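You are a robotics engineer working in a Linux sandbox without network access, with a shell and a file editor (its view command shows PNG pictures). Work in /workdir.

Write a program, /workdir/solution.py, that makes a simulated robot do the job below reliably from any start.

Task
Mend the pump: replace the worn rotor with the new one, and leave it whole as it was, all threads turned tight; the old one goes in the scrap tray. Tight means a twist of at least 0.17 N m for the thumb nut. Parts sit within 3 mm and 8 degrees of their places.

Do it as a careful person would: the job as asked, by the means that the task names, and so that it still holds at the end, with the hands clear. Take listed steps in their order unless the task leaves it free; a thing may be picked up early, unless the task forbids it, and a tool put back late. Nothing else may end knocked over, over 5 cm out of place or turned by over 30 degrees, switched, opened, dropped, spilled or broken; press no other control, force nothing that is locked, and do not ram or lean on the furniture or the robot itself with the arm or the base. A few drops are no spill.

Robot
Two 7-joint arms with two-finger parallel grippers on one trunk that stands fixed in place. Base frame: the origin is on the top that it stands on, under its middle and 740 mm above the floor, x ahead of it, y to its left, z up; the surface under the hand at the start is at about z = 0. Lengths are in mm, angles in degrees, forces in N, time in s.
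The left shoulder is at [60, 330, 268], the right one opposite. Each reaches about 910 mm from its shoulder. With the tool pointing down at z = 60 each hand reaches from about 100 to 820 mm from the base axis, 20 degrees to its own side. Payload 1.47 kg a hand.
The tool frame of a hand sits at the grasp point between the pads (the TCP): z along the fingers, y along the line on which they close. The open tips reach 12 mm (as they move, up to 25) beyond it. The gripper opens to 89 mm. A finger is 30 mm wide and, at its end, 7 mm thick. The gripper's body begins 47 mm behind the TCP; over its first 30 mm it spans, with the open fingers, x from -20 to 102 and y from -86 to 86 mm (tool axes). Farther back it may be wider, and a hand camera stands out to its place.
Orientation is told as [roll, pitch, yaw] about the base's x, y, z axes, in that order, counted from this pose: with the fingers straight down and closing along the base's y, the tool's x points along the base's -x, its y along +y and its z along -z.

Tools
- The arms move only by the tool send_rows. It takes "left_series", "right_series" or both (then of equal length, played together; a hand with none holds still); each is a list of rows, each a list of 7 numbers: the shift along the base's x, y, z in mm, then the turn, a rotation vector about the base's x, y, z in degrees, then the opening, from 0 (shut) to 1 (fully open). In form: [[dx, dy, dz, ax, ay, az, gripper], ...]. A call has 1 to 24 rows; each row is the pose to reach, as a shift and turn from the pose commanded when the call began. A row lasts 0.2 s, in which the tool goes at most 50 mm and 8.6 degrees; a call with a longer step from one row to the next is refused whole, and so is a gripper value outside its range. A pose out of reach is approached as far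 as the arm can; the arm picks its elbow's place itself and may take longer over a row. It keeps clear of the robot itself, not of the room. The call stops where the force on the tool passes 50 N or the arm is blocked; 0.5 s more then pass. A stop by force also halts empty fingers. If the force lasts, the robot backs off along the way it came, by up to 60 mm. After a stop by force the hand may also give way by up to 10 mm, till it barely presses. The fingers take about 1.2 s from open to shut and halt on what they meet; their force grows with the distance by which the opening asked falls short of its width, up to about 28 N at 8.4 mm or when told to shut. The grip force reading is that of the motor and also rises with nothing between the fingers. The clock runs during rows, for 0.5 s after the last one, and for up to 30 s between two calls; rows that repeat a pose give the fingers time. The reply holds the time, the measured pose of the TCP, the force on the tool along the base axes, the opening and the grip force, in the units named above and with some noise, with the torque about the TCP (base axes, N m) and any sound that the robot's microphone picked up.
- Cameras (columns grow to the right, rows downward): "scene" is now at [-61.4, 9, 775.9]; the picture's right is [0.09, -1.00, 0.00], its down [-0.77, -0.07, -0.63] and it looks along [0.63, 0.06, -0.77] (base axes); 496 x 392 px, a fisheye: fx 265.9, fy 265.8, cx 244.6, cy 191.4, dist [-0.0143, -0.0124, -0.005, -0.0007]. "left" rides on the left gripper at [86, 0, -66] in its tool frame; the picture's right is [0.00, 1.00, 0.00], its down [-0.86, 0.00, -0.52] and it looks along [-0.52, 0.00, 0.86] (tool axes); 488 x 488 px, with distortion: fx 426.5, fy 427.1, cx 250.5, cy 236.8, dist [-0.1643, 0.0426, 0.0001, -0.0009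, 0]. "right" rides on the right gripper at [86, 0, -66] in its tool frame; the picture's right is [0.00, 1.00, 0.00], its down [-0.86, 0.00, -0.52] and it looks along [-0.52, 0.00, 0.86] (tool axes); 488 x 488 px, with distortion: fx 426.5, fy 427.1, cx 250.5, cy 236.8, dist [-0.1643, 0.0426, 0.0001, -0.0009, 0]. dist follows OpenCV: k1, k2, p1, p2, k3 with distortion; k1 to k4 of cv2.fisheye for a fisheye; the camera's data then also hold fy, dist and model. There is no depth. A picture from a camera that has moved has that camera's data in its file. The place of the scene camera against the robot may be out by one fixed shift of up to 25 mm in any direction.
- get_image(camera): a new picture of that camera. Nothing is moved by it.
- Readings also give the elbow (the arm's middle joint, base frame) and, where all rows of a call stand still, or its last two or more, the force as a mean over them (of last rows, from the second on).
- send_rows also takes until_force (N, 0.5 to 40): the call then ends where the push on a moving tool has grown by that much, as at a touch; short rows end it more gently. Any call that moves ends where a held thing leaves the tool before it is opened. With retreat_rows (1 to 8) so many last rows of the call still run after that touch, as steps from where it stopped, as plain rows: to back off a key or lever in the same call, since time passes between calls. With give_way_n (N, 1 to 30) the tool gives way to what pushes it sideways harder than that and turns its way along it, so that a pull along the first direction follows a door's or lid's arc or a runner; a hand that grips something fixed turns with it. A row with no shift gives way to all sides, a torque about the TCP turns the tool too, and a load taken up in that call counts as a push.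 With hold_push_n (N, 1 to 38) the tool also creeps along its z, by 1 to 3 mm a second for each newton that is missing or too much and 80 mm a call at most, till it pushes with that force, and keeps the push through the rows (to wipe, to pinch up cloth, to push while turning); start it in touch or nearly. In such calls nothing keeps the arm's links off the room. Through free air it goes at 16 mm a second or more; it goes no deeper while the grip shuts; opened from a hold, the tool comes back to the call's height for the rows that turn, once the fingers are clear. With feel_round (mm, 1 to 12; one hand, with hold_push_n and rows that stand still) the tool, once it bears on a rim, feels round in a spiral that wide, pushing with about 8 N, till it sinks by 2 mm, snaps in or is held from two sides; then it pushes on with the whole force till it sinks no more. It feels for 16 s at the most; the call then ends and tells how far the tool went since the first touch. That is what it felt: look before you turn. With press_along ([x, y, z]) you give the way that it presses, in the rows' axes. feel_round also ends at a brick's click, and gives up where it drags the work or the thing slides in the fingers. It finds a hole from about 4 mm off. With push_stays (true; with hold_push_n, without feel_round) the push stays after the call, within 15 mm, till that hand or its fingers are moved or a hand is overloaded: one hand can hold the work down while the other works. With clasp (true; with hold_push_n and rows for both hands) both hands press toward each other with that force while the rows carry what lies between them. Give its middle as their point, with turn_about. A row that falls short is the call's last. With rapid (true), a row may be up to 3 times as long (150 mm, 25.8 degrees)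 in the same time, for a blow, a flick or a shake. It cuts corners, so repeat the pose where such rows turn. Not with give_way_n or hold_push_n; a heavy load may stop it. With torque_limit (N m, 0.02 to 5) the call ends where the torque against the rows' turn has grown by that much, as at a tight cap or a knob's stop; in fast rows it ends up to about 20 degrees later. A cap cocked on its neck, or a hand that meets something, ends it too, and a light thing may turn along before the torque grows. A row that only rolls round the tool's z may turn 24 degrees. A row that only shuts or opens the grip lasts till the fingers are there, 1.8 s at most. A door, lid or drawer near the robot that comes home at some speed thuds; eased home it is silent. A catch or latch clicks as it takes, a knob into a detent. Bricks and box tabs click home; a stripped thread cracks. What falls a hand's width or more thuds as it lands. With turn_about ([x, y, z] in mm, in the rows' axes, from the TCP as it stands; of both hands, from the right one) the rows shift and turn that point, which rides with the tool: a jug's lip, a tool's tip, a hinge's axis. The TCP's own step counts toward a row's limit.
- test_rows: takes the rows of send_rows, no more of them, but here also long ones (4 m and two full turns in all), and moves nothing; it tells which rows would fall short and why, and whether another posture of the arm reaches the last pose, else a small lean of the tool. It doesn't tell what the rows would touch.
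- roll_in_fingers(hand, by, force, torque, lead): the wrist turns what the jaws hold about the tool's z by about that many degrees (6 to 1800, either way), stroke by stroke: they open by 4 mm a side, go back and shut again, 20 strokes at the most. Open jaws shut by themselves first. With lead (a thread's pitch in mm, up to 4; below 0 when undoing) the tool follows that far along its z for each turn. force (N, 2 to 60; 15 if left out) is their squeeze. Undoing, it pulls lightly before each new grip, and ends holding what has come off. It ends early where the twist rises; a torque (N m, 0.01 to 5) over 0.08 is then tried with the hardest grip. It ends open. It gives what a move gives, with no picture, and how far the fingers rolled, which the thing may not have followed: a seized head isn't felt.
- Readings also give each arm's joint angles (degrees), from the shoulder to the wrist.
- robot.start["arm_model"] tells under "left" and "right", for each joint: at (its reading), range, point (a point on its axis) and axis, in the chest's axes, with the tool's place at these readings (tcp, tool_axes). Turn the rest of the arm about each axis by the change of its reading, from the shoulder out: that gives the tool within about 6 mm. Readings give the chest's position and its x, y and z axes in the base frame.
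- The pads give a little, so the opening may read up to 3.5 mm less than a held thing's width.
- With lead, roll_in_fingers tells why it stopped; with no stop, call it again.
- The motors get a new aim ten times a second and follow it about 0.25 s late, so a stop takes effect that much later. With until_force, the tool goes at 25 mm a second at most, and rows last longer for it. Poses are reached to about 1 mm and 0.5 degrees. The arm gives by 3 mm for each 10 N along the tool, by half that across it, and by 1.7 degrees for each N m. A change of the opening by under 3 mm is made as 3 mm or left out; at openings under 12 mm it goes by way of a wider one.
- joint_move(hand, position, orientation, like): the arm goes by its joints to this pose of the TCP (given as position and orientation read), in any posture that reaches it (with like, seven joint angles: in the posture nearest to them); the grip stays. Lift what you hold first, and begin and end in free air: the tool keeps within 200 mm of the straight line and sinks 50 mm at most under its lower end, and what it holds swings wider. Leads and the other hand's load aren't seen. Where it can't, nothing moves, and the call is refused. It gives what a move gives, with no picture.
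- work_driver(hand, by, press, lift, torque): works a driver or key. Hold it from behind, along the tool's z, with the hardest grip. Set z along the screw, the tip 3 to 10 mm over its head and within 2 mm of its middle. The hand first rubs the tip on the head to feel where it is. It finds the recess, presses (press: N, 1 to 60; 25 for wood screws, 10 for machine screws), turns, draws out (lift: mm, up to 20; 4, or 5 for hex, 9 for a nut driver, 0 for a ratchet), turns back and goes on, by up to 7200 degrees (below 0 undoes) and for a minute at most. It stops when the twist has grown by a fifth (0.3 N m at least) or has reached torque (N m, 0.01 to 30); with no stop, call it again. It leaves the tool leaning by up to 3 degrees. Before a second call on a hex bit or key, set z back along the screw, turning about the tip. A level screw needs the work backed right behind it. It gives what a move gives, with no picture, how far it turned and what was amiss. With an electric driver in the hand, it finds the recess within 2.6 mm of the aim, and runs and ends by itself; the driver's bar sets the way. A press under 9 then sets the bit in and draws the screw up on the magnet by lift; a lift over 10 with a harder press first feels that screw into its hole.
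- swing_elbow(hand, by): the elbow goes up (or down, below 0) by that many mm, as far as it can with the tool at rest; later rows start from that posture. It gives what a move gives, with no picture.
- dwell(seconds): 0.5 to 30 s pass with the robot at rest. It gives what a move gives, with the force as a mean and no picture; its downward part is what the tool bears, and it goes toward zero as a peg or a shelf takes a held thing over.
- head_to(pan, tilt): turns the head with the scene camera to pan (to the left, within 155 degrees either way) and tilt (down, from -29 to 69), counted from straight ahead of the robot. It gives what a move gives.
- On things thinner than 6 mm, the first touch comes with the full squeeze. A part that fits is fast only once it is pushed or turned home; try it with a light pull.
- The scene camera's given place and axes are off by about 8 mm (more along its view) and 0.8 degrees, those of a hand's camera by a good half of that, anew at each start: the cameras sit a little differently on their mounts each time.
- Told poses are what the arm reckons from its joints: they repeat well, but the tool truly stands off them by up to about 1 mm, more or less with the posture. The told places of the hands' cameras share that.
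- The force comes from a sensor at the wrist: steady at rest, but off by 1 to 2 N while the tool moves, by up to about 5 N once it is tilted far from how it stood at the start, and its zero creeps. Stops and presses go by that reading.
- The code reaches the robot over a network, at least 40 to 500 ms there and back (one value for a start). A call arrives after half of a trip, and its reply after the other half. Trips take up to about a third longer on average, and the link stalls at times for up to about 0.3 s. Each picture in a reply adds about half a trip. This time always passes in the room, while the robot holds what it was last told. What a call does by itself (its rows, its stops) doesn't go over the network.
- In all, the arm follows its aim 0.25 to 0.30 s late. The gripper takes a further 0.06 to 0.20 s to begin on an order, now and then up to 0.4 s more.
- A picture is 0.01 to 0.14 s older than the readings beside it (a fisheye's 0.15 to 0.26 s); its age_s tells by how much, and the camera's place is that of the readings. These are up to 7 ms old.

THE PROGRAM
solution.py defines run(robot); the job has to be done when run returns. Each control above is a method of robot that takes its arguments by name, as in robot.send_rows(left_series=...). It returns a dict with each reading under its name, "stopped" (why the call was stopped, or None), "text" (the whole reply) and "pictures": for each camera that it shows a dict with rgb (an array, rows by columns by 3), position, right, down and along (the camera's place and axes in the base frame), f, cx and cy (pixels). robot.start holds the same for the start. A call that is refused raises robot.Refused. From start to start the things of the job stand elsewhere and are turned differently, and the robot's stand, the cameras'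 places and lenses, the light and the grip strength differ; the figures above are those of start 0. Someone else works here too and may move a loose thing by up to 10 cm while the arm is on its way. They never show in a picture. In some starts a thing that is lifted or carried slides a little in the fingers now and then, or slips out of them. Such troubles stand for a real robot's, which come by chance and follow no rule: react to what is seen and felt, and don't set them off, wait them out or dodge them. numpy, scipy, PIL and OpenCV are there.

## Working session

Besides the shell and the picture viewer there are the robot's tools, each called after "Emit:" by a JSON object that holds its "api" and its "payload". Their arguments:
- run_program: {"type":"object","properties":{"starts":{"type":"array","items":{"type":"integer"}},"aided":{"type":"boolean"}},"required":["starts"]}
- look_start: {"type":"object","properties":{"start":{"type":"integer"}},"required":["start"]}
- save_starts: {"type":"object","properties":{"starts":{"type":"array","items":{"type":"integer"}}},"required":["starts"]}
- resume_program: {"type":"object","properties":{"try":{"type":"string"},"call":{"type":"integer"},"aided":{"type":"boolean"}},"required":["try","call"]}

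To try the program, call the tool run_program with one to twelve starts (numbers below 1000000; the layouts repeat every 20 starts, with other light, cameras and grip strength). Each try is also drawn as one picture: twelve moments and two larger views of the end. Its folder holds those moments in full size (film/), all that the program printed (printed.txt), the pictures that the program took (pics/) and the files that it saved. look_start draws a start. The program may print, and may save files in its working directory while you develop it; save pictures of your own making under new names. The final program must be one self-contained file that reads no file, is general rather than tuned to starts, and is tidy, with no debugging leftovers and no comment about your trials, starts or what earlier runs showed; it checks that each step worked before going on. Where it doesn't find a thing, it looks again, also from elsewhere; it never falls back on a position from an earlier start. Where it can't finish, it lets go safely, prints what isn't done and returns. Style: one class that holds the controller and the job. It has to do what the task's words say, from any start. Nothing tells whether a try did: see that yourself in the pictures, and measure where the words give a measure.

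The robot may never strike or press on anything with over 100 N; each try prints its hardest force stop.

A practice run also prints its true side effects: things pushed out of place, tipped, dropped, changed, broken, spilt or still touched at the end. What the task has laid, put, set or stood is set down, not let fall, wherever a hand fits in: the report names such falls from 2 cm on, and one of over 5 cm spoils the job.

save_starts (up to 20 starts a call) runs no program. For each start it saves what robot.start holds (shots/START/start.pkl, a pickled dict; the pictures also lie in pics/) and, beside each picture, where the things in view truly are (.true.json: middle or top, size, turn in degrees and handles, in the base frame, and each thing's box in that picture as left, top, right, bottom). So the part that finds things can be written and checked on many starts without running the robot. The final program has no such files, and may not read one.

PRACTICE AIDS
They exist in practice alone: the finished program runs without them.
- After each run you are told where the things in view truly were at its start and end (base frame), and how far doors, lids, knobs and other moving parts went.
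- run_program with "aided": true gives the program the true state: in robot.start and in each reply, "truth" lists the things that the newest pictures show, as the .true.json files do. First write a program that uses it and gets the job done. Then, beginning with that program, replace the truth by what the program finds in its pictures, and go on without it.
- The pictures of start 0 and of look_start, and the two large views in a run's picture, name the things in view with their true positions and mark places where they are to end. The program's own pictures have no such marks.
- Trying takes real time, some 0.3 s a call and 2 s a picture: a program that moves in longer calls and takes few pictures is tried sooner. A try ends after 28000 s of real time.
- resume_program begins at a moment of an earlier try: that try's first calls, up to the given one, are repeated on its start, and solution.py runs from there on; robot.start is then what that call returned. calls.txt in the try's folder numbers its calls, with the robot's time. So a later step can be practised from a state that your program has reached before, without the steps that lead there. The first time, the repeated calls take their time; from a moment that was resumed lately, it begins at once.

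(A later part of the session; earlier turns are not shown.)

```bash
cd /workdir; cut -c1-330 runs/008_start0/log.txt | head -50; echo ...; cut -c1-420 runs/008_start0/log.txt | tail -48
```

```text
   0    0.0 >> park right
   1    2.9 send_rows r  p [289.8 -440.2 319.8] o [0.1 -0.1 0.0] F [0.1 0.3 -0.4] M [-0.04 0.01 0.00] w 88.9 g 0.2 j [42 -65 -36 136 -33 102 -163] 
   2    4.9 joint_move r  p [290.2 -439.9 320.0] o [-0.1 0.2 -70.7] F [-0.2 -0.2 0.2] M [0.03 -0.04 0.00] w 88.9 g 0.0 j [-12 -45 -9 138 -6 87 -127] 
   2    4.9 >> park left
   3    7.6 send_rows l  p [289.4 440.3 319.4] o [-0.2 -0.1 0.0] F [0.2 0.0 -0.2] M [0.01 0.02 0.00] w 88.9 g 0.0 j [40 -64 -36 136 -32 101 -164] 
   4    9.6 joint_move l  p [290.7 439.6 319.5] o [0.2 -0.1 70.7] F [0.1 -0.1 -0.3] M [0.01 0.00 0.00] w 88.9 g 0.0 j [-12 -45 -9 138 -6 86 -127] 
   5   11.0 head_to r {'pan': 0, 'tilt': 62} p [290.0 -440.1 320.2] o [0.0 0.1 -70.5] F [-0.2 -0.2 0.3] M [0.02 -0.04 0.00] w 88.9 g 0.1 j [-12 -45 -9 138 -6 87 -127] 
   5   11.0 >> survey
   6   11.0 PIC 0 scene new rotor [305 -200 0] y78 t0; pump cover [310 0 74] y-90 t0; thumb nut [310 52 79] y-90 t0; thumb nut [310 -52 79] y-90 t0; worn rotor [310 0 56] y-90 t0; scrap tray [290 250 0] y-90 t0
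   6   11.0    match pump [324.1 -9.4 0.0 -0.6 0.0 0.0] q 0.78
   6   11.0    match pump [533.5 55.1 0.0 -54.7 0.0 0.0] q 0.38
   6   11.0    match pump [633.1 -519.2 0.0 70.8 0.0 0.0] q 0.24
   7   15.7 send_rows l  p [324.0 -10.2 234.9] o [0.0 0.2 2.9] F [0.1 0.1 -0.2] M [-0.02 0.01 0.00] w 88.9 g 0.1 j [19 -9 31 124 5 64 -129] 
   8   15.7 PIC 1 left new rotor [305 -200 0] y78 t0; pump cover [310 0 74] y-90 t0; thumb nut [310 52 79] y-90 t0; thumb nut [310 -52 79] y-90 t0; worn rotor [310 0 56] y-90 t0; scrap tray [290 250 0] y-90 t0
   8   15.7    match pump [307.1 -3.0 0.0 -0.6 0.0 0.0] q 0.77
   9   17.8 send_rows l  p [306.8 -48.2 150.0] o [0.2 0.2 -1.7] F [-0.1 -0.3 -0.2] M [0.02 -0.02 0.00] w 88.9 g 0.0 j [22 3 35 128 -2 50 -123] 
  10   17.8 PIC 2 left new rotor [305 -200 0] y78 t0; pump cover [310 0 74] y-90 t0; thumb nut [310 52 79] y-90 t0; thumb nut [310 -52 79] y-90 t0; worn rotor [310 0 56] y-90 t0; scrap tray [290 250 0] y-90 t0
  11   21.5 send_rows l  p [307.4 -3.5 160.0] o [0.0 0.2 91.4] F [0.0 0.3 -0.3] M [-0.04 0.00 0.00] w 88.9 g 0.1 j [19 -6 34 135 5 50 -39] 
  12   21.5 PIC 3 left new rotor [305 -200 0] y78 t0; pump cover [310 0 74] y-90 t0; thumb nut [310 52 79] y-90 t0; thumb nut [310 -52 79] y-90 t0; worn rotor [310 0 56] y-90 t0; scrap tray [290 250 0] y-90 t0
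  13   25.3 send_rows l  p [308.5 45.3 149.8] o [0.1 0.2 -173.8] F [0.4 0.0 -0.3] M [0.00 0.07 0.00] w 88.9 g 0.1 j [8 -15 40 143 13 49 45] 
  14   25.3 PIC 4 left new rotor [305 -200 0] y78 t0; pump cover [310 0 74] y-90 t0; thumb nut [310 52 79] y-90 t0; thumb nut [310 -52 79] y-90 t0; worn rotor [310 0 56] y-90 t0; scrap tray [290 250 0] y-90 t0
  15   28.8 send_rows l  p [309.3 -0.0 160.0] o [-0.1 0.1 -97.7] F [-0.2 -0.2 -0.7] M [0.02 -0.02 -0.01] w 88.9 g 0.2 j [-4 -10 55 135 10 51 127] 
  16   28.8 PIC 5 left new rotor [305 -200 0] y78 t0; pump cover [310 0 74] y-90 t0; thumb nut [310 52 79] y-90 t0; thumb nut [310 -52 79] y-90 t0; worn rotor [310 0 56] y-90 t0; scrap tray [290 250 0] y-90 t0
  16   28.8 CAL left mount [4.0 0.2 1.4 -0.4 -0.1 -0.4] pump [309.3 -0.0 0.0 0.1 0.0 0.0] q 0.85
  16   28.8 >> park left
  17   30.7 send_rows l  p [309.4 -0.2 200.8] o [0.1 0.1 -97.9] F [0.2 0.0 0.0] M [0.00 0.02 -0.01] w 88.9 g 0.2 j [-2 -15 52 131 13 59 124] 
  18   34.4 send_rows l  p [290.2 440.9 319.9] o [0.0 -0.1 -97.9] F [0.3 0.2 -0.2] M [-0.02 0.04 0.00] w 88.9 g 0.0 j [-12 -45 -9 138 -6 86 64] 
  19   39.1 joint_move l  p [290.2 440.2 319.9] o [-0.1 -0.1 70.6] F [0.1 -0.1 0.0] M [0.02 0.02 0.00] w 88.9 g 0.0 j [-12 -45 -9 139 -7 86 -127] 
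  20   43.3 send_rows r  p [324.8 -9.8 234.7] o [0.2 0.2 -4.7] F [-0.2 0.3 0.1] M [-0.04 -0.04 0.00] w 88.9 g 0.1 j [20 -12 28 127 7 64 -130] 
  21   43.3 PIC 6 right new rotor [305 -200 0] y78 t0; pump cover [310 0 74] y-90 t0; thumb nut [310 52 79] y-90 t0; thumb nut [310 -52 79] y-90 t0; worn rotor [310 0 56] y-90 t0; scrap tray [290 250 0] y-90 t0
  21   43.3    match pump [304.7 -2.3 0.0 0.0 0.0 0.0] q 0.82
  22   45.4 send_rows r  p [305.1 -48.3 150.1] o [0.1 0.1 -5.7] F [0.4 0.1 0.3] M [-0.03 0.04 0.00] w 88.9 g 0.1 j [21 -14 27 144 8 49 -132] 
  23   45.4 PIC 7 right new rotor [305 -200 0] y78 t0; pump cover [310 0 74] y-90 t0; thumb nut [310 52 79] y-90 t0; thumb nut [310 -52 79] y-90 t0; worn rotor [310 0 56] y-90 t0; scrap tray [290 250 0] y-90 t0
  24   49.0 send_rows r  p [303.2 -2.2 160.2] o [-0.1 -0.2 -91.6] F [-0.1 -0.1 0.0] M [0.01 -0.02 0.00] w 88.9 g 0.0 j [9 -9 43 136 8 51 -41] 
  25   49.0 PIC 8 right new rotor [305 -200 0] y78 t0; pump cover [310 0 74] y-90 t0; thumb nut [310 52 79] y-90 t0; thumb nut [310 -52 79] y-90 t0; worn rotor [310 0 56] y-90 t0; scrap tray [290 250 0] y-90 t0
  26   52.6 send_rows r  p [309.2 45.3 150.6] o [0.1 -0.2 -178.5] F [0.1 0.1 0.2] M [-0.01 0.02 0.00] w 88.9 g 0.0 j [8 3 49 128 -3 50 57] 
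  27   52.6 PIC 9 right new rotor [305 -200 0] y78 t0; pump cover [310 0 74] y-90 t0; thumb nut [310 52 79] y-90 t0; thumb nut [310 -52 79] y-90 t0; worn rotor [310 0 56] y-90 t0; scrap tray [290 250 0] y-90 t0
  28   56.2 send_rows r  p [309.0 0.3 160.5] o [0.0 0.2 98.1] F [-0.6 0.7 -0.1] M [-0.08 -0.06 0.00] w 88.9 g 0.1 j [2 -9 50 135 8 51 128] 
  29   56.2 PIC 10 right new rotor [305 -200 0] y78 t0; pump cover [310 0 74] y-90 t0; thumb nut [310 52 79] y-90 t0; thumb nut [310 -52 79] y-90 t0; worn rotor [310 0 56] y-90 t0; scrap tray [290 250 0] y-90 t0
  29   56.2 CAL right mount [3.6 3.6 4.3 0.2 -0.1 0.2] pump [309.4 0.4 0.0 0.1 0.0 0.0] q 0.89
  29   56.2 >> take_off right nut
  29   56.2 >> unscrew right nut
  30   63.5 send_rows r  p [309.9 -36.4 153.2] o [0.1 0.1 -79.5] F [0.0 0.2 0.0] M [-0.04 0.00 0.00] w 35.1 g 0.1 j [22 -12 27 141 7 49 -56] 
  31   67.1 send_rows r  p [309.7 -51.3 150.0] o [0.2 0.1 0.0] F [-0.3 0.3 0.0] M [-0.04 -0.04 0.00] w 35.1 g 0.0 j [32 -13 16 144 5 48 -136] 
  32   70.3 send_rows r  p [309.4 -51.0 149.7] o [0.0 -0.2 95.8] F [-0.6 0.4 0.2] M [-0.05 -0.09 0.00] w 35.1 g 0.1 j [-7 -20 54 143 21 51 116] 
  33   73.0 send_rows r {'until_force': 6} p [309.1 -51.1 107.4] o [0.0 -0.2 96.1] F [0.4 0.0 -0.4] M [0.01 0.06 0.00] w 35.1 g 0.1 j [-10 -13 59 146 17 42 119] 
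  34   77.0 send_rows r  p [311.0 -52.0 108.2] o [-0.1 -0.2 0.0] F [4.1 -1.7 -0.1] M [-0.02 -0.07 -0.02] w 25.0 g 27.9 j [23 -8 26 146 5 40 -136] 
  35   81.2 send_rows r  p [309.5 -51.2 108.0] o [0.1 -0.2 95.9] F [0.2 0.6 0.0] M [-0.09 0.02 0.01] w 35.5 g 0.0 j [-5 -11 53 146 14 41 122] 
  36   85.1 send_rows r  p [310.9 -52.0 108.6] o [-0.2 -0.2 0.3] F [6.0 -0.6 0.2] M [-0.06 -0.03 -0.01] w 24.6 g 27.4 j [25 -8 23 146 4 41 -135] 
  37   89.8 send_rows r  p [309.0 -50.6 108.5] o [0.1 0.0 95.9] F [-0.3 0.2 0.1] M [-0.04 -0.06 0.00] w 35.5 g 0.1 j [-1 -10 50 146 12 42 123] 
...
  81  238.7 >> set_down [190 -42] 38.89905725557449
  82  239.7 send_rows r  p [309.3 52.5 150.1] o [0.0 -0.1 9.0] F [0.1 0.2 0.5] M [-0.03 0.00 0.00] w 25.0 g 27.4 j [18 4 40 127 -4 50 -130] 
  83  241.6 send_rows r  p [189.4 -42.8 150.3] o [0.2 -0.3 39.0] F [-0.1 0.3 0.4] M [-0.05 -0.03 0.00] w 25.0 g 27.6 j [32 -29 33 154 20 53 -169] 
  84  243.0 send_rows r  p [189.9 -41.9 70.8] o [0.1 0.1 38.9] F [0.0 0.2 0.1] M [-0.03 -0.01 0.00] w 25.0 g 28.2 j [30 -15 39 159 17 34 -166] 
  85  247.1 send_rows r {'until_force': 3} p [190.2 -41.3 28.7] o [0.1 0.1 38.9] F [0.3 0.2 0.4] M [-0.03 0.01 0.01] w 25.0 g 28.1 j [25 -3 42 160 6 22 -158] stopped in row 17 (right hand): TOUCH
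  86  248.6 send_rows r  p [190.0 -41.4 28.6] o [0.1 0.1 38.9] F [0.1 0.1 -0.1] M [-0.01 0.01 0.00] w 44.1 g 0.0 j [25 -3 42 160 6 22 -158] 
  87  249.8 send_rows r  p [189.1 -41.3 89.2] o [0.1 -0.1 39.0] F [0.4 0.7 0.6] M [-0.09 0.05 0.00] w 44.1 g 0.0 j [31 -19 37 158 18 38 -167] 
  87  249.8 >> take_off cover
  87  249.8 >> grasp cover [309.4 0.4 74.0 0.1 0.0 0.0]
  88  251.0 send_rows r  p [189.8 -41.3 149.8] o [0.1 -0.1 38.9] F [-0.1 0.3 0.4] M [-0.05 -0.03 0.00] w 44.1 g 0.1 j [34 -28 32 154 19 52 -168] 
  89  253.0 send_rows r  p [309.9 1.2 149.5] o [0.0 0.2 0.0] F [0.6 0.7 -0.2] M [-0.10 0.05 0.00] w 44.1 g 0.1 j [16 -5 36 135 4 49 -130] 
  90  254.0 send_rows r  p [309.2 0.2 141.4] o [-0.1 0.2 0.1] F [-0.1 0.0 0.3] M [0.00 -0.03 0.00] w 44.1 g 0.1 j [16 -4 36 136 4 48 -130] 
  91  256.2 send_rows r {'until_force': 6} p [308.9 0.6 106.9] o [-0.1 0.1 0.2] F [0.2 0.4 0.2] M [-0.06 0.01 0.00] w 44.1 g 0.0 j [16 0 37 138 -0 41 -127] 
  92  257.9 send_rows r  p [308.8 0.4 106.8] o [-0.1 0.1 0.1] F [0.2 0.4 0.3] M [-0.11 0.01 0.00] w 28.1 g 28.3 j [16 0 37 138 -0 41 -127] 
  93  259.9 send_rows r {'until_force': 15} p [309.4 0.7 133.0] o [0.0 0.1 0.1] F [-0.1 0.3 -0.9] M [-0.04 -0.02 0.00] w 28.1 g 28.2 j [16 -3 36 137 3 46 -129] 
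  93  259.9 >> set_down [142 150] 0.1117434848396357
  94  260.9 send_rows r  p [308.9 0.4 150.0] o [0.0 0.2 0.2] F [0.0 0.6 -0.3] M [-0.08 -0.01 0.00] w 28.1 g 27.5 j [17 -6 36 136 4 49 -131] 
  95  263.2 send_rows r  p [141.5 150.2 149.4] o [-0.1 0.1 0.1] F [0.0 0.4 -0.2] M [-0.06 -0.01 0.00] w 28.1 g 28.2 j [31 14 51 120 -13 52 -90] 
  96  264.6 send_rows r  p [141.6 150.2 74.4] o [0.0 0.2 0.2] F [-0.1 0.2 -0.1] M [-0.03 -0.02 0.00] w 28.1 g 27.8 j [36 23 45 123 -24 43 -83] 
  97  268.8 send_rows r {'until_force': 3} p [142.3 150.8 33.0] o [0.0 0.1 0.1] F [0.1 0.4 0.4] M [0.02 -0.04 0.00] w 28.1 g 27.8 j [40 28 41 123 -30 38 -79] stopped in row 17 (right hand): TOUCH
  98  270.2 send_rows r  p [142.3 150.8 32.9] o [0.0 0.1 0.1] F [0.0 0.2 0.2] M [-0.02 0.00 0.01] w 44.1 g 0.1 j [40 28 41 123 -30 38 -79] 
  99  271.4 send_rows r  p [142.2 149.9 92.5] o [0.1 0.1 0.1] F [0.2 0.3 0.1] M [-0.04 0.02 0.00] w 44.1 g 0.1 j [35 20 47 123 -21 45 -85] 
  99  271.4 >> scrap worn rotor
  99  271.4 >> locate tray
 100  272.6 send_rows r  p [142.1 149.9 150.0] o [0.1 0.0 0.1] F [0.2 0.5 0.5] M [-0.06 0.00 0.00] w 44.1 g 0.0 j [30 13 52 120 -13 52 -90] 
 101  274.0 send_rows r  p [196.9 190.5 149.9] o [0.0 0.2 0.2] F [0.2 0.2 0.4] M [-0.03 0.02 0.01] w 44.1 g 0.0 j [34 24 47 107 -21 57 -91] 
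 101  274.0 >> free_hand
 102  275.1 send_rows r  p [196.8 190.2 149.9] o [0.0 0.1 0.1] F [0.3 0.3 0.4] M [-0.04 0.04 0.00] w 44.1 g 0.1 j [34 24 47 107 -21 57 -91] 
 102  275.1 >> scrap worn rotor
 102  275.1 >> locate tray
 103  276.1 send_rows r  p [196.8 190.2 149.9] o [0.0 0.1 0.1] F [0.2 0.2 0.4] M [-0.03 0.02 0.00] w 44.1 g 0.1 j [34 24 47 107 -21 57 -91] 
 103  276.1 >> free_hand
 104  277.1 send_rows r  p [196.7 190.2 149.8] o [0.0 -0.4 0.1] F [0.4 0.4 0.3] M [-0.06 0.04 0.00] w 44.1 g 0.1 j [34 24 47 108 -21 57 -90] 
 104  277.1 >> scrap worn rotor
 104  277.1 >> locate tray
 105  278.1 send_rows r  p [196.7 190.2 149.9] o [0.0 -0.4 0.1] F [0.3 0.5 0.3] M [-0.08 0.03 0.00] w 44.1 g 0.1 j [34 24 47 108 -21 57 -90] 
 105  278.1 >> free_hand
 106  279.1 send_rows r  p [196.8 190.2 149.9] o [0.0 0.1 0.1] F [-0.1 0.6 -0.2] M [-0.09 -0.02 0.00] w 44.1 g 0.1 j [34 24 47 107 -21 57 -91] 
 106  279.1 >> scrap worn rotor
 106  279.1 >> locate tray
 107  280.2 send_rows r  p [196.8 190.2 149.8] o [0.0 0.1 0.1] F [-0.1 0.6 -0.2] M [-0.09 -0.02 0.00] w 44.1 g 0.0 j [34 24 47 107 -21 57 -91] 
 107  280.2 >> free_hand
 108  281.9 send_rows r  p [196.9 190.0 149.9] o [0.0 0.1 0.1] F [-0.1 0.4 0.0] M [-0.07 -0.03 0.00] w 44.1 g 0.1 j [15 44 75 105 -46 69 -75] 
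 108  281.9 >> park right
 109  282.9 send_rows r  p [196.6 190.0 149.9] o [0.0 0.1 0.1] F [-0.2 0.5 -0.1] M [-0.08 -0.04 0.00] w 44.1 g 0.0 j [15 44 75 105 -46 69 -75] 
 110  288.3 send_rows r  p [290.0 -440.1 320.4] o [0.1 -0.2 0.1] F [0.3 0.5 -0.3] M [-0.08 0.02 0.00] w 88.9 g 0.0 j [-90 96 150 129 -48 137 -126] 
 111  292.4 joint_move r  p [290.0 -439.9 319.9] o [0.0 -0.1 -70.4] F [-0.2 0.8 0.5] M [-0.12 -0.04 0.00] w 88.9 g 0.0 j [-12 -45 -9 138 -6 86 -127] 
 111  292.4 END wall 293
```

```bash
cd /workdir; cut -c1-400 runs/008_start5/log.txt | tail -100; cut -c1-300 runs/008_start18/log.txt | head -24
```

```text
 104  265.3 PIC 12 right new rotor [136 -43 0] y12 t0; pump cover [310 -246 0] y90 t0; thumb nut [178 30 0] y37 t0; thumb nut [190 -102 0] y127 t0; worn rotor [310 -50 56] y-90 t0; scrap tray [290 200 0] y-90 t0
 104  265.3    match tray [291.5 198.5 0.0 -0.1 0.0 0.0] q 0.55
 104  265.3 >> grasp worn rotor [310.3 -49.9 56.0 -0.1 0.0 0.0]
 105  268.1 send_rows r  p [310.5 -50.3 149.8] o [0.2 -0.1 -0.1] F [0.0 -0.3 0.0] M [0.02 0.01 -0.02] w 44.0 g 0.2 j [-10 -22 57 142 23 52 -150] 
 106  269.0 send_rows r  p [310.2 -49.9 136.2] o [-0.1 0.0 -0.2] F [0.1 -0.4 -0.1] M [0.06 0.02 -0.02] w 44.0 g 0.1 j [-11 -19 59 144 22 49 -149] 
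 107  271.1 send_rows r {'until_force': 6} p [310.6 -50.1 101.3] o [0.0 0.0 -0.2] F [0.1 0.1 0.2] M [-0.01 0.03 -0.02] w 44.0 g 0.0 j [-15 -12 64 146 17 41 -145] 
 108  272.8 send_rows r  p [310.6 -50.2 101.4] o [0.0 0.0 -0.2] F [0.3 -0.1 0.2] M [0.00 0.05 -0.01] w 18.0 g 27.6 j [-15 -12 64 146 17 41 -145] 
 109  275.0 send_rows r {'until_force': 15} p [309.9 -50.4 137.3] o [0.0 0.0 -0.2] F [0.2 -0.3 -0.4] M [0.04 0.03 -0.02] w 18.0 g 28.3 j [-11 -20 59 144 22 49 -149] 
 110  275.9 send_rows r  p [310.4 -50.0 150.9] o [0.0 -0.1 -0.2] F [0.4 -0.1 -0.2] M [0.01 0.07 -0.02] w 18.0 g 27.8 j [-10 -22 57 142 23 52 -150] 
 111  278.4 send_rows r  p [291.7 198.7 150.0] o [0.1 0.0 14.8] F [0.3 -0.1 0.1] M [0.00 0.04 -0.03] w 18.0 g 28.1 j [23 37 55 96 -33 65 -108] 
 112  278.4 PIC 13 right new rotor [136 -43 0] y12 t0; pump cover [310 -246 0] y90 t0; thumb nut [178 30 0] y37 t0; thumb nut [190 -102 0] y127 t0; worn rotor [291 198 105] y-75 t0; scrap tray [290 200 0] y-90 t0
 112  278.4    match tray [291.5 198.5 0.0 -0.2 0.0 0.0] q 0.47
 112  278.4 >> set_down [291.48 198.45] 15.0 4
 113  279.9 send_rows r  p [291.3 198.8 91.3] o [0.0 0.1 14.8] F [0.1 0.0 0.3] M [0.01 0.01 -0.02] w 18.0 g 27.1 j [25 42 51 99 -37 58 -105] 
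 114  284.0 send_rows r {'until_force': 3} p [290.9 198.6 49.6] o [0.0 0.1 14.8] F [0.0 -0.2 0.8] M [0.02 0.03 -0.01] w 18.0 g 28.3 j [27 45 48 100 -40 54 -103] stopped in row 17 (right hand): TOUCH
 115  285.4 send_rows r  p [291.9 198.5 49.6] o [0.0 0.1 14.8] F [0.4 -0.2 0.0] M [0.02 0.08 -0.02] w 44.8 g 0.1 j [27 45 48 100 -40 54 -104] 
 116  286.5 send_rows r  p [291.7 197.5 109.5] o [0.1 0.0 14.8] F [0.5 0.0 0.1] M [0.00 0.07 -0.02] w 44.8 g 0.0 j [24 40 52 98 -36 60 -106] 
 116  286.5 >> put_on new rotor
 116  286.5 >> pick new rotor
 116  286.5 >> locate new rotor
 117  287.6 send_rows r  p [291.9 197.8 150.3] o [0.1 0.0 14.8] F [0.3 -0.2 0.1] M [0.03 0.06 -0.01] w 44.8 g 0.1 j [23 37 55 96 -32 64 -108] 
 118  292.9 send_rows r  p [142.3 -23.9 150.2] o [-0.2 -0.1 -164.5] F [0.2 -0.1 -0.1] M [0.02 0.03 -0.02] w 44.8 g 0.1 j [22 -38 52 152 35 59 32] 
 119  294.0 send_rows r  p [129.0 -43.3 149.4] o [0.1 -0.1 179.8] F [0.5 -0.2 -0.3] M [0.03 0.09 -0.02] w 44.8 g 0.1 j [23 -45 51 155 38 63 45] 
 120  295.1 send_rows r  p [129.1 -43.1 105.2] o [0.3 -0.1 180.0] F [0.6 -0.7 -0.1] M [0.09 0.08 -0.02] w 44.8 g 0.0 j [21 -40 59 158 43 54 44] 
 121  295.1 PIC 14 right new rotor [136 -43 0] y12 t0; pump cover [310 -246 0] y90 t0; thumb nut [178 30 0] y37 t0; thumb nut [190 -102 0] y127 t0; worn rotor [291 198 4] y-75 t0; scrap tray [290 200 0] y-90 t0
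 121  295.1    match rotor [136.7 -43.0 0.0 11.5 0.0 0.0] q 0.90
 121  295.1 >> grasp new rotor [136.7 -43.0 0.0 11.5 0.0 0.0]
 122  296.6 send_rows r  p [136.6 -42.4 79.7] o [-0.2 -0.1 -168.5] F [0.1 -0.2 0.2] M [0.04 0.02 -0.02] w 44.8 g 0.0 j [19 -32 62 160 42 45 33] 
 123  298.7 send_rows r {'until_force': 6} p [136.4 -43.4 45.3] o [-0.3 -0.1 -168.5] F [0.2 -0.2 -0.1] M [0.04 0.04 -0.01] w 44.8 g 0.1 j [13 -23 70 162 42 34 34] 
 124  300.3 send_rows r  p [136.6 -43.5 45.3] o [-0.3 -0.1 -168.6] F [0.1 -0.1 -0.1] M [0.00 0.03 -0.02] w 18.0 g 28.0 j [13 -23 70 162 42 34 34] 
 125  300.3 PIC 15 right new rotor [136 -43 0] y12 t0; pump cover [310 -246 0] y90 t0; thumb nut [178 30 0] y37 t0; thumb nut [190 -102 0] y127 t0; worn rotor [291 198 4] y-75 t0; scrap tray [290 200 0] y-90 t0
 125  300.3 HOLD new rotor [-0.3 0.0 -45.3 -179.9 -0.1 -0.3] -> [-0.4 0.4 -45.3 179.3 -0.1 -0.3] q 0.83 world [136.9 -43.5 -0.0 10.7 0.0 -0.0]
 125  300.3 >> insert 56.0 28
 126  302.0 send_rows r  p [136.6 -43.3 150.2] o [0.0 -0.1 -168.6] F [0.5 -0.8 -0.4] M [0.11 0.09 -0.04] w 18.0 g 27.8 j [23 -44 50 155 37 62 33] 
 127  307.1 send_rows r  p [311.0 -50.4 150.2] o [0.0 0.1 0.4] F [0.4 -0.5 -0.2] M [0.06 0.08 -0.02] w 18.0 g 27.5 j [36 -12 12 143 3 49 -135] 
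 128  308.2 send_rows r  p [310.5 -50.3 128.9] o [0.0 0.1 0.8] F [0.6 0.4 -0.2] M [-0.06 0.09 -0.02] w 18.0 g 27.8 j [36 -10 12 145 3 45 -135] 
 129  308.2 PIC 16 right new rotor [311 -51 84] y-179 t0; pump cover [310 -246 0] y90 t0; thumb nut [178 30 0] y37 t0; thumb nut [190 -102 0] y127 t0; worn rotor [291 198 4] y-75 t0; scrap tray [290 200 0] y-90 t0
 129  308.2 HOLD new rotor [-0.4 0.4 -45.3 179.3 -0.1 -0.3] -> [0.4 -0.4 -44.4 -179.7 1.7 -0.3] q 0.91 world [310.9 -50.7 84.5 -178.9 1.6 -0.3]
 130  311.5 send_rows r {'until_force': 9} p [310.1 -50.4 101.3] o [0.0 0.1 0.7] F [-0.7 -0.6 0.9] M [0.04 0.08 -0.02] w 18.0 g 28.2 j [36 -6 12 146 2 39 -134] stopped in row 12 (right hand): TOUCH
 131  312.8 send_rows r  p [311.1 -50.4 101.1] o [0.0 0.1 0.7] F [0.0 -0.4 0.1] M [0.06 0.02 -0.02] w 44.8 g 0.1 j [36 -6 12 146 2 39 -134] 
 132  313.9 send_rows r  p [310.4 -50.9 150.0] o [0.0 0.1 0.7] F [0.5 0.1 0.3] M [-0.02 0.08 -0.03] w 44.8 g 0.1 j [36 -12 12 143 3 49 -135] 
 132  313.9 >> put_on cover
 132  313.9 >> pick cover
 132  313.9 >> locate cover
 133  319.2 send_rows r  p [309.7 -245.8 149.8] o [-0.2 0.1 -179.9] F [0.4 -0.3 0.0] M [0.04 0.06 -0.03] w 44.8 g 0.3 j [-3 -40 22 162 17 56 4] 
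 134  320.3 send_rows r  p [310.5 -246.2 93.2] o [-0.1 -0.1 -179.7] F [0.4 -0.2 0.2] M [0.04 0.06 -0.02] w 44.8 g 0.1 j [-3 -30 25 167 19 42 4] 
 135  320.3 PIC 17 right new rotor [310 -50 56] y-179 t0; pump cover [310 -246 0] y90 t0; thumb nut [178 30 0] y37 t0; thumb nut [190 -102 0] y127 t0; worn rotor [291 198 4] y-75 t0; scrap tray [290 200 0] y-90 t0
 135  320.3    match cover [310.6 -246.3 0.0 1.6 0.0 0.0] q 0.52
 135  320.3    match cover [296.0 -154.4 0.0 13.3 0.0 0.0] q 0.07
 135  320.3 >> grasp cover [310.6 -246.3 0.0 1.6 0.0 0.0]
 136  322.0 send_rows r  p [310.1 -246.8 67.7] o [-0.1 0.0 -178.4] F [0.3 -0.2 0.4] M [0.03 0.06 -0.02] w 44.8 g 0.0 j [-3 -25 26 169 19 35 3] 
 137  324.1 send_rows r {'until_force': 6} p [310.2 -246.2 32.7] o [-0.1 0.1 -178.4] F [0.3 -0.4 0.1] M [0.06 0.05 -0.01] w 44.8 g 0.1 j [-5 -15 29 170 18 24 5] 
 138  325.7 send_rows r  p [310.2 -246.2 32.8] o [-0.2 0.1 -178.4] F [0.3 -0.4 0.0] M [0.05 0.04 -0.02] w 28.0 g 28.0 j [-5 -15 29 170 18 24 5] 
 139  325.7 PIC 18 right new rotor [310 -50 56] y-179 t0; pump cover [311 -246 0] y90 t0; thumb nut [178 30 0] y37 t0; thumb nut [190 -102 0] y127 t0; worn rotor [291 198 4] y-75 t0; scrap tray [290 200 0] y-90 t0
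 139  325.7 HOLD cover [-0.3 0.0 -32.8 180.0 0.1 -0.2] -> [-0.1 0.2 -32.8 -179.7 0.1 -0.2] q 0.43 world [310.4 -246.3 -0.0 1.9 -0.0 -0.0]
 139  325.7 >> insert 74.0 28
 140  327.5 send_rows r  p [309.5 -246.8 149.8] o [-0.2 0.1 -178.5] F [0.4 -0.2 -0.4] M [0.03 0.07 -0.03] w 28.0 g 28.0 j [-4 -40 22 163 17 56 3] 
 141  332.8 send_rows r  p [310.5 -49.9 149.9] o [0.0 0.1 -0.6] F [0.0 -0.2 -0.6] M [0.03 0.01 -0.02] w 28.0 g 28.5 j [38 -12 10 143 3 49 -133] 
 142  333.7 send_rows r  p [310.7 -50.2 135.4] o [0.0 0.0 -0.5] F [0.2 -0.1 -0.4] M [0.03 0.03 -0.01] w 28.0 g 27.8 j [38 -10 10 144 2 46 -133] 
 143  333.7 PIC 19 right new rotor [310 -50 56] y-179 t0; pump cover [310 -51 102] y-92 t0; thumb nut [178 30 0] y37 t0; thumb nut [190 -102 0] y127 t0; worn rotor [291 198 4] y-75 t0; scrap tray [290 200 0] y-90 t0
 143  333.7 HOLD cover [-0.1 0.2 -32.8 -179.7 0.1 -0.2] -> [0.6 0.0 -33.3 179.3 1.1 -0.2] q 0.35 world [311.3 -50.2 102.1 178.8 1.1 -0.2]
 144  336.3 send_rows r {'until_force': 9} p [310.3 -50.0 118.7] o [0.3 0.1 -0.3] F [0.1 0.0 -0.5] M [0.00 0.02 -0.02] w 28.0 g 28.0 j [38 -8 10 146 3 42 -134] stopped in row 8 (right hand): TOUCH
 145  354.2 send_rows r {'hold_push_n': 10, 'feel_round': 3} p [310.2 -49.7 104.1] o [-0.6 0.0 -2.3] F [-2.8 -5.1 13.0] M [0.03 0.03 0.15] w 28.0 g 27.9 j [38 -6 11 146 1 40 -130] the right tool went since the first touch: [-0.3, -0.2, -2.0]
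 145  354.2   !! send_rows the right tool went since the first touch: [-0.3, -0.2, -2.0]
 146  355.9 send_rows r  p [310.1 -49.9 104.0] o [-0.6 0.0 -2.3] F [0.1 -0.2 0.3] M [0.03 0.02 -0.01] w 44.0 g 0.1 j [37 -6 11 146 1 40 -130] 
 147  357.0 send_rows r  p [308.5 -49.9 145.3] o [0.0 -0.1 -2.8] F [0.2 -0.4 0.2] M [0.06 0.03 -0.02] w 44.0 g 0.0 j [38 -12 11 144 3 48 -131] 
 147  357.0 >> free_hand
 148  357.9 send_rows r  p [309.6 -49.4 150.7] o [0.0 -0.1 -2.8] F [0.3 -0.3 0.4] M [0.04 0.03 -0.02] w 44.0 g 0.0 j [38 -12 11 143 3 49 -131] 
 148  357.9 >> put_on cover
 148  357.9 >> pick cover
 148  357.9 >> locate cover
 149  359.2 send_rows r  p [311.2 -49.6 102.7] o [-0.2 0.7 -2.3] F [-1.2 -0.4 3.5] M [0.06 -0.02 0.00] w 44.0 g 0.0 j [37 -6 11 146 2 40 -131] stops so far: 1, the hardest at 50 N | stopped in row 2 (right hand): the force on the tool passed its limit at 50 N (the readings are from after the stop); the commanded pose is now the measured one
 149  359.2   !! send_rows stops so far: 1, the hardest at 50 N | stopped in row 2 (right hand): the force on the tool passed its limit at 50 N (the readings are from after the stop); the commanded pose is now the measured one
 149  359.2 >> free_hand
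 150  360.3 send_rows r  p [311.0 -49.7 149.3] o [-0.1 0.1 -2.3] F [0.4 -0.1 0.2] M [0.00 0.05 -0.02] w 44.0 g 0.0 j [38 -12 10 143 3 49 -132] stops so far: 1, the hardest at 50 N
 150  360.3   !! send_rows stops so far: 1, the hardest at 50 N
 150  360.3 >> put_on cover
 150  360.3 >> pick cover
 150  360.3 >> locate cover
 151  361.5 send_rows r  p [310.6 -48.2 102.0] o [-0.2 0.0 -2.3] F [-7.6 -4.7 23.3] M [-0.31 0.28 -0.09] w 46.4 g 6.4 j [37 -6 11 146 2 40 -130] stops so far: 1, the hardest at 50 N
 151  361.5   !! send_rows stops so far: 1, the hardest at 50 N
 151  361.5 >> free_hand
 152  362.6 send_rows r  p [310.0 -49.9 140.3] o [0.4 0.1 -2.2] F [0.1 -0.2 0.1] M [0.04 0.01 -0.01] w 44.0 g 0.0 j [38 -11 11 144 3 46 -132] stops so far: 1, the hardest at 50 N
 152  362.6   !! send_rows stops so far: 1, the hardest at 50 N
 152  362.6 >> put_on cover
 152  362.6 >> pick cover
 152  362.6 >> locate cover
 153  364.3 send_rows r  p [311.1 -47.0 102.6] o [-0.2 -0.1 -1.7] F [-5.2 -2.7 21.6] M [-0.32 0.25 0.02] w 42.4 g 3.8 j [37 -5 11 146 1 40 -131] stops so far: 1, the hardest at 50 N
 153  364.3   !! send_rows stops so far: 1, the hardest at 50 N
 153  364.3 >> free_hand
 154  365.9 send_rows r  p [309.6 -50.2 140.2] o [0.0 -0.1 -1.8] F [0.3 -0.2 0.3] M [0.03 0.05 -0.01] w 44.0 g 0.2 j [37 -11 11 144 3 47 -132] stops so far: 1, the hardest at 50 N
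 154  365.9   !! send_rows stops so far: 1, the hardest at 50 N
 154  365.9 >> park right
 155  367.0 send_rows r  p [309.7 -50.0 201.0] o [0.1 -0.2 -1.8] F [0.3 -0.2 0.1] M [0.05 0.05 -0.02] w 44.0 g 0.0 j [38 -17 10 138 3 58 -133] stops so far: 1, the hardest at 50 N
 155  367.0   !! send_rows stops so far: 1, the hardest at 50 N
 156  371.7 send_rows r  p [291.0 -438.3 320.0] o [0.0 -0.1 -1.7] F [0.0 0.0 0.5] M [0.00 0.01 -0.02] w 88.8 g 0.0 j [40 -63 -35 136 -31 100 -163] stops so far: 1, the hardest at 50 N
 156  371.7   !! send_rows stops so far: 1, the hardest at 50 N
 157  374.3 joint_move r  p [289.6 -439.5 319.9] o [-0.1 0.1 -70.6] F [0.1 0.1 0.2] M [-0.01 0.02 -0.02] w 88.8 g 0.1 j [-12 -45 -9 138 -6 87 -127] stops so far: 1, the hardest at 50 N
 157  374.3   !! joint_move stops so far: 1, the hardest at 50 N
 157  374.3 END wall 404
   0    0.0 >> park right
   1    4.2 send_rows r  p [289.8 -439.9 320.2] o [0.0 -0.1 0.0] F [0.0 0.0 0.2] M [-0.01 0.00 -0.01] w 88.8 g 0.0 j [35 -60 -34 136 -29 98 -168] 
   2    6.7 joint_move r  p [289.8 -440.0 320.3] o [0.2 -0.1 -70.5] F [0.0 0.0 0.0] M [0.00 -0.01 0.00] w 88.8 g 0.1 j [-12 -46 -9 139 -6 86 -127] 
   2    6.7 >> park left
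   3    8.4 send_rows l  p [289.4 439.5 320.1] o [0.0 0.0 0.0] F [0.2 -0.5 0.0] M [0.07 0.02 0.00] w 88.8 g 0.0 j [-57 -49 20 138 15 89 136] 
   4   14.3 joint_move l  p [290.3 440.3 319.4] o [-0.3 0.1 70.5] F [-0.3 0.2 0.1] M [-0.03 -0.05 0.00] w 88.8 g 0.1 j [-11 -46 -9 139 -6 86 -127] 
   5   15.7 head_to r {'pan': 0, 'tilt': 62} p [289.8 -440.0 320.3] o [0.2 -0.1 -70.5] F [0.1 0.3 0.1] M [-0.04 0.00 0.01] w 88.8 g 0.2 j [-12 -46 -9 139 -6 86 -127] 
   5   15.7 >> survey
   6   15.7 PIC 0 scene new rotor [356 -121 0] y-148 t0; pump cover [310 100 74] y-90 t0; thumb nut [310 152 79] y-90 t0; thumb nut [310 48 79] y-90 t0; worn rotor [310 100 56] y-90 t0; scrap tray [290 350 0] y-90 t0
   6   15.7    match pump [321.8 100.2 0.0 -0.1 0.0 0.0] q 0.86
   6   15.7    match pump [551.3 40.9 0.0 37.6 0.0 0.0] q 0.42
   6   15.7    match pump [626.6 -402.5 0.0 73.5 0.0 0.0] q 0.24
   7   19.8 send_rows l  p [321.6 100.7 235.2] o [0.2 -0.1 13.8] F [-0.3 0.2 -0.1] M [-0.04 -0.04 0.00] w 88.8 g 0.2 j [18 -26 20 139 9 66 -133] 
   8   19.8 PIC 1 left new rotor [356 -121 0] y-148 t0; pump cover [310 100 74] y-90 t0; thumb nut [310 152 79] y-90 t0; thumb nut [310 48 79] y-90 t0; worn rotor [310 100 56] y-90 t0; scrap tray [290 350 0] y-90 t0
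   8   19.8    match pump [309.8 102.5 0.0 -1.3 0.0 0.0] q 0.24
   8   19.8 >> free_hand
   8   19.8 >> park right
   9   20.9 joint_move r  p [289.8 -439.9 320.3] o [0.2 -0.1 -70.5] F [0.0 0.1 0.1] M [-0.03 -0.02 0.00] w 88.8 g 0.2 j [-12 -46 -9 139 -6 86 -127] 
   9   20.9 >> park left
  10   24.4 send_rows l  p [289.8 439.2 319.9] o [0.2 0.0 13.8] F [-0.4 -0.3 0.2] M [0.05 -0.07 0.00] w 88.8 g 0.0 j [21 -54 -28 137 -22 93 -164] 
  11   26.7 joint_move l  p [289.7 439.6 319.7] o [0.0 -0.1 70.7] F [-0.4 0.0 0.1] M [0.00 -0.07 0.00] w 88.8 g 0.1 j [-12 -45 -9 139 -6 86 -127] 
  12   27.8 head_to r {'pan': 0, 'tilt': 62} p [289.8 -439.9 320.3] o [0.2 -0.1 -70.5] F [0.0 0.2 0.1] M [-0.04 -0.01 0.00] w 88.8 g 0.1 j [-12 -46 -9 139 -6 86 -127] 
  12   27.8 >> survey
  13   27.8 PIC 2 scene new rotor [356 -121 0] y-148 t0; pump cover [310 100 74] y-90 t0; thumb nut [310 152 79] y-90 t0; thumb nut [310 48 79] y-90 t0; worn rotor [310 100 56] y-90 t0; scrap tray [290 350 0] y-90 t0
```

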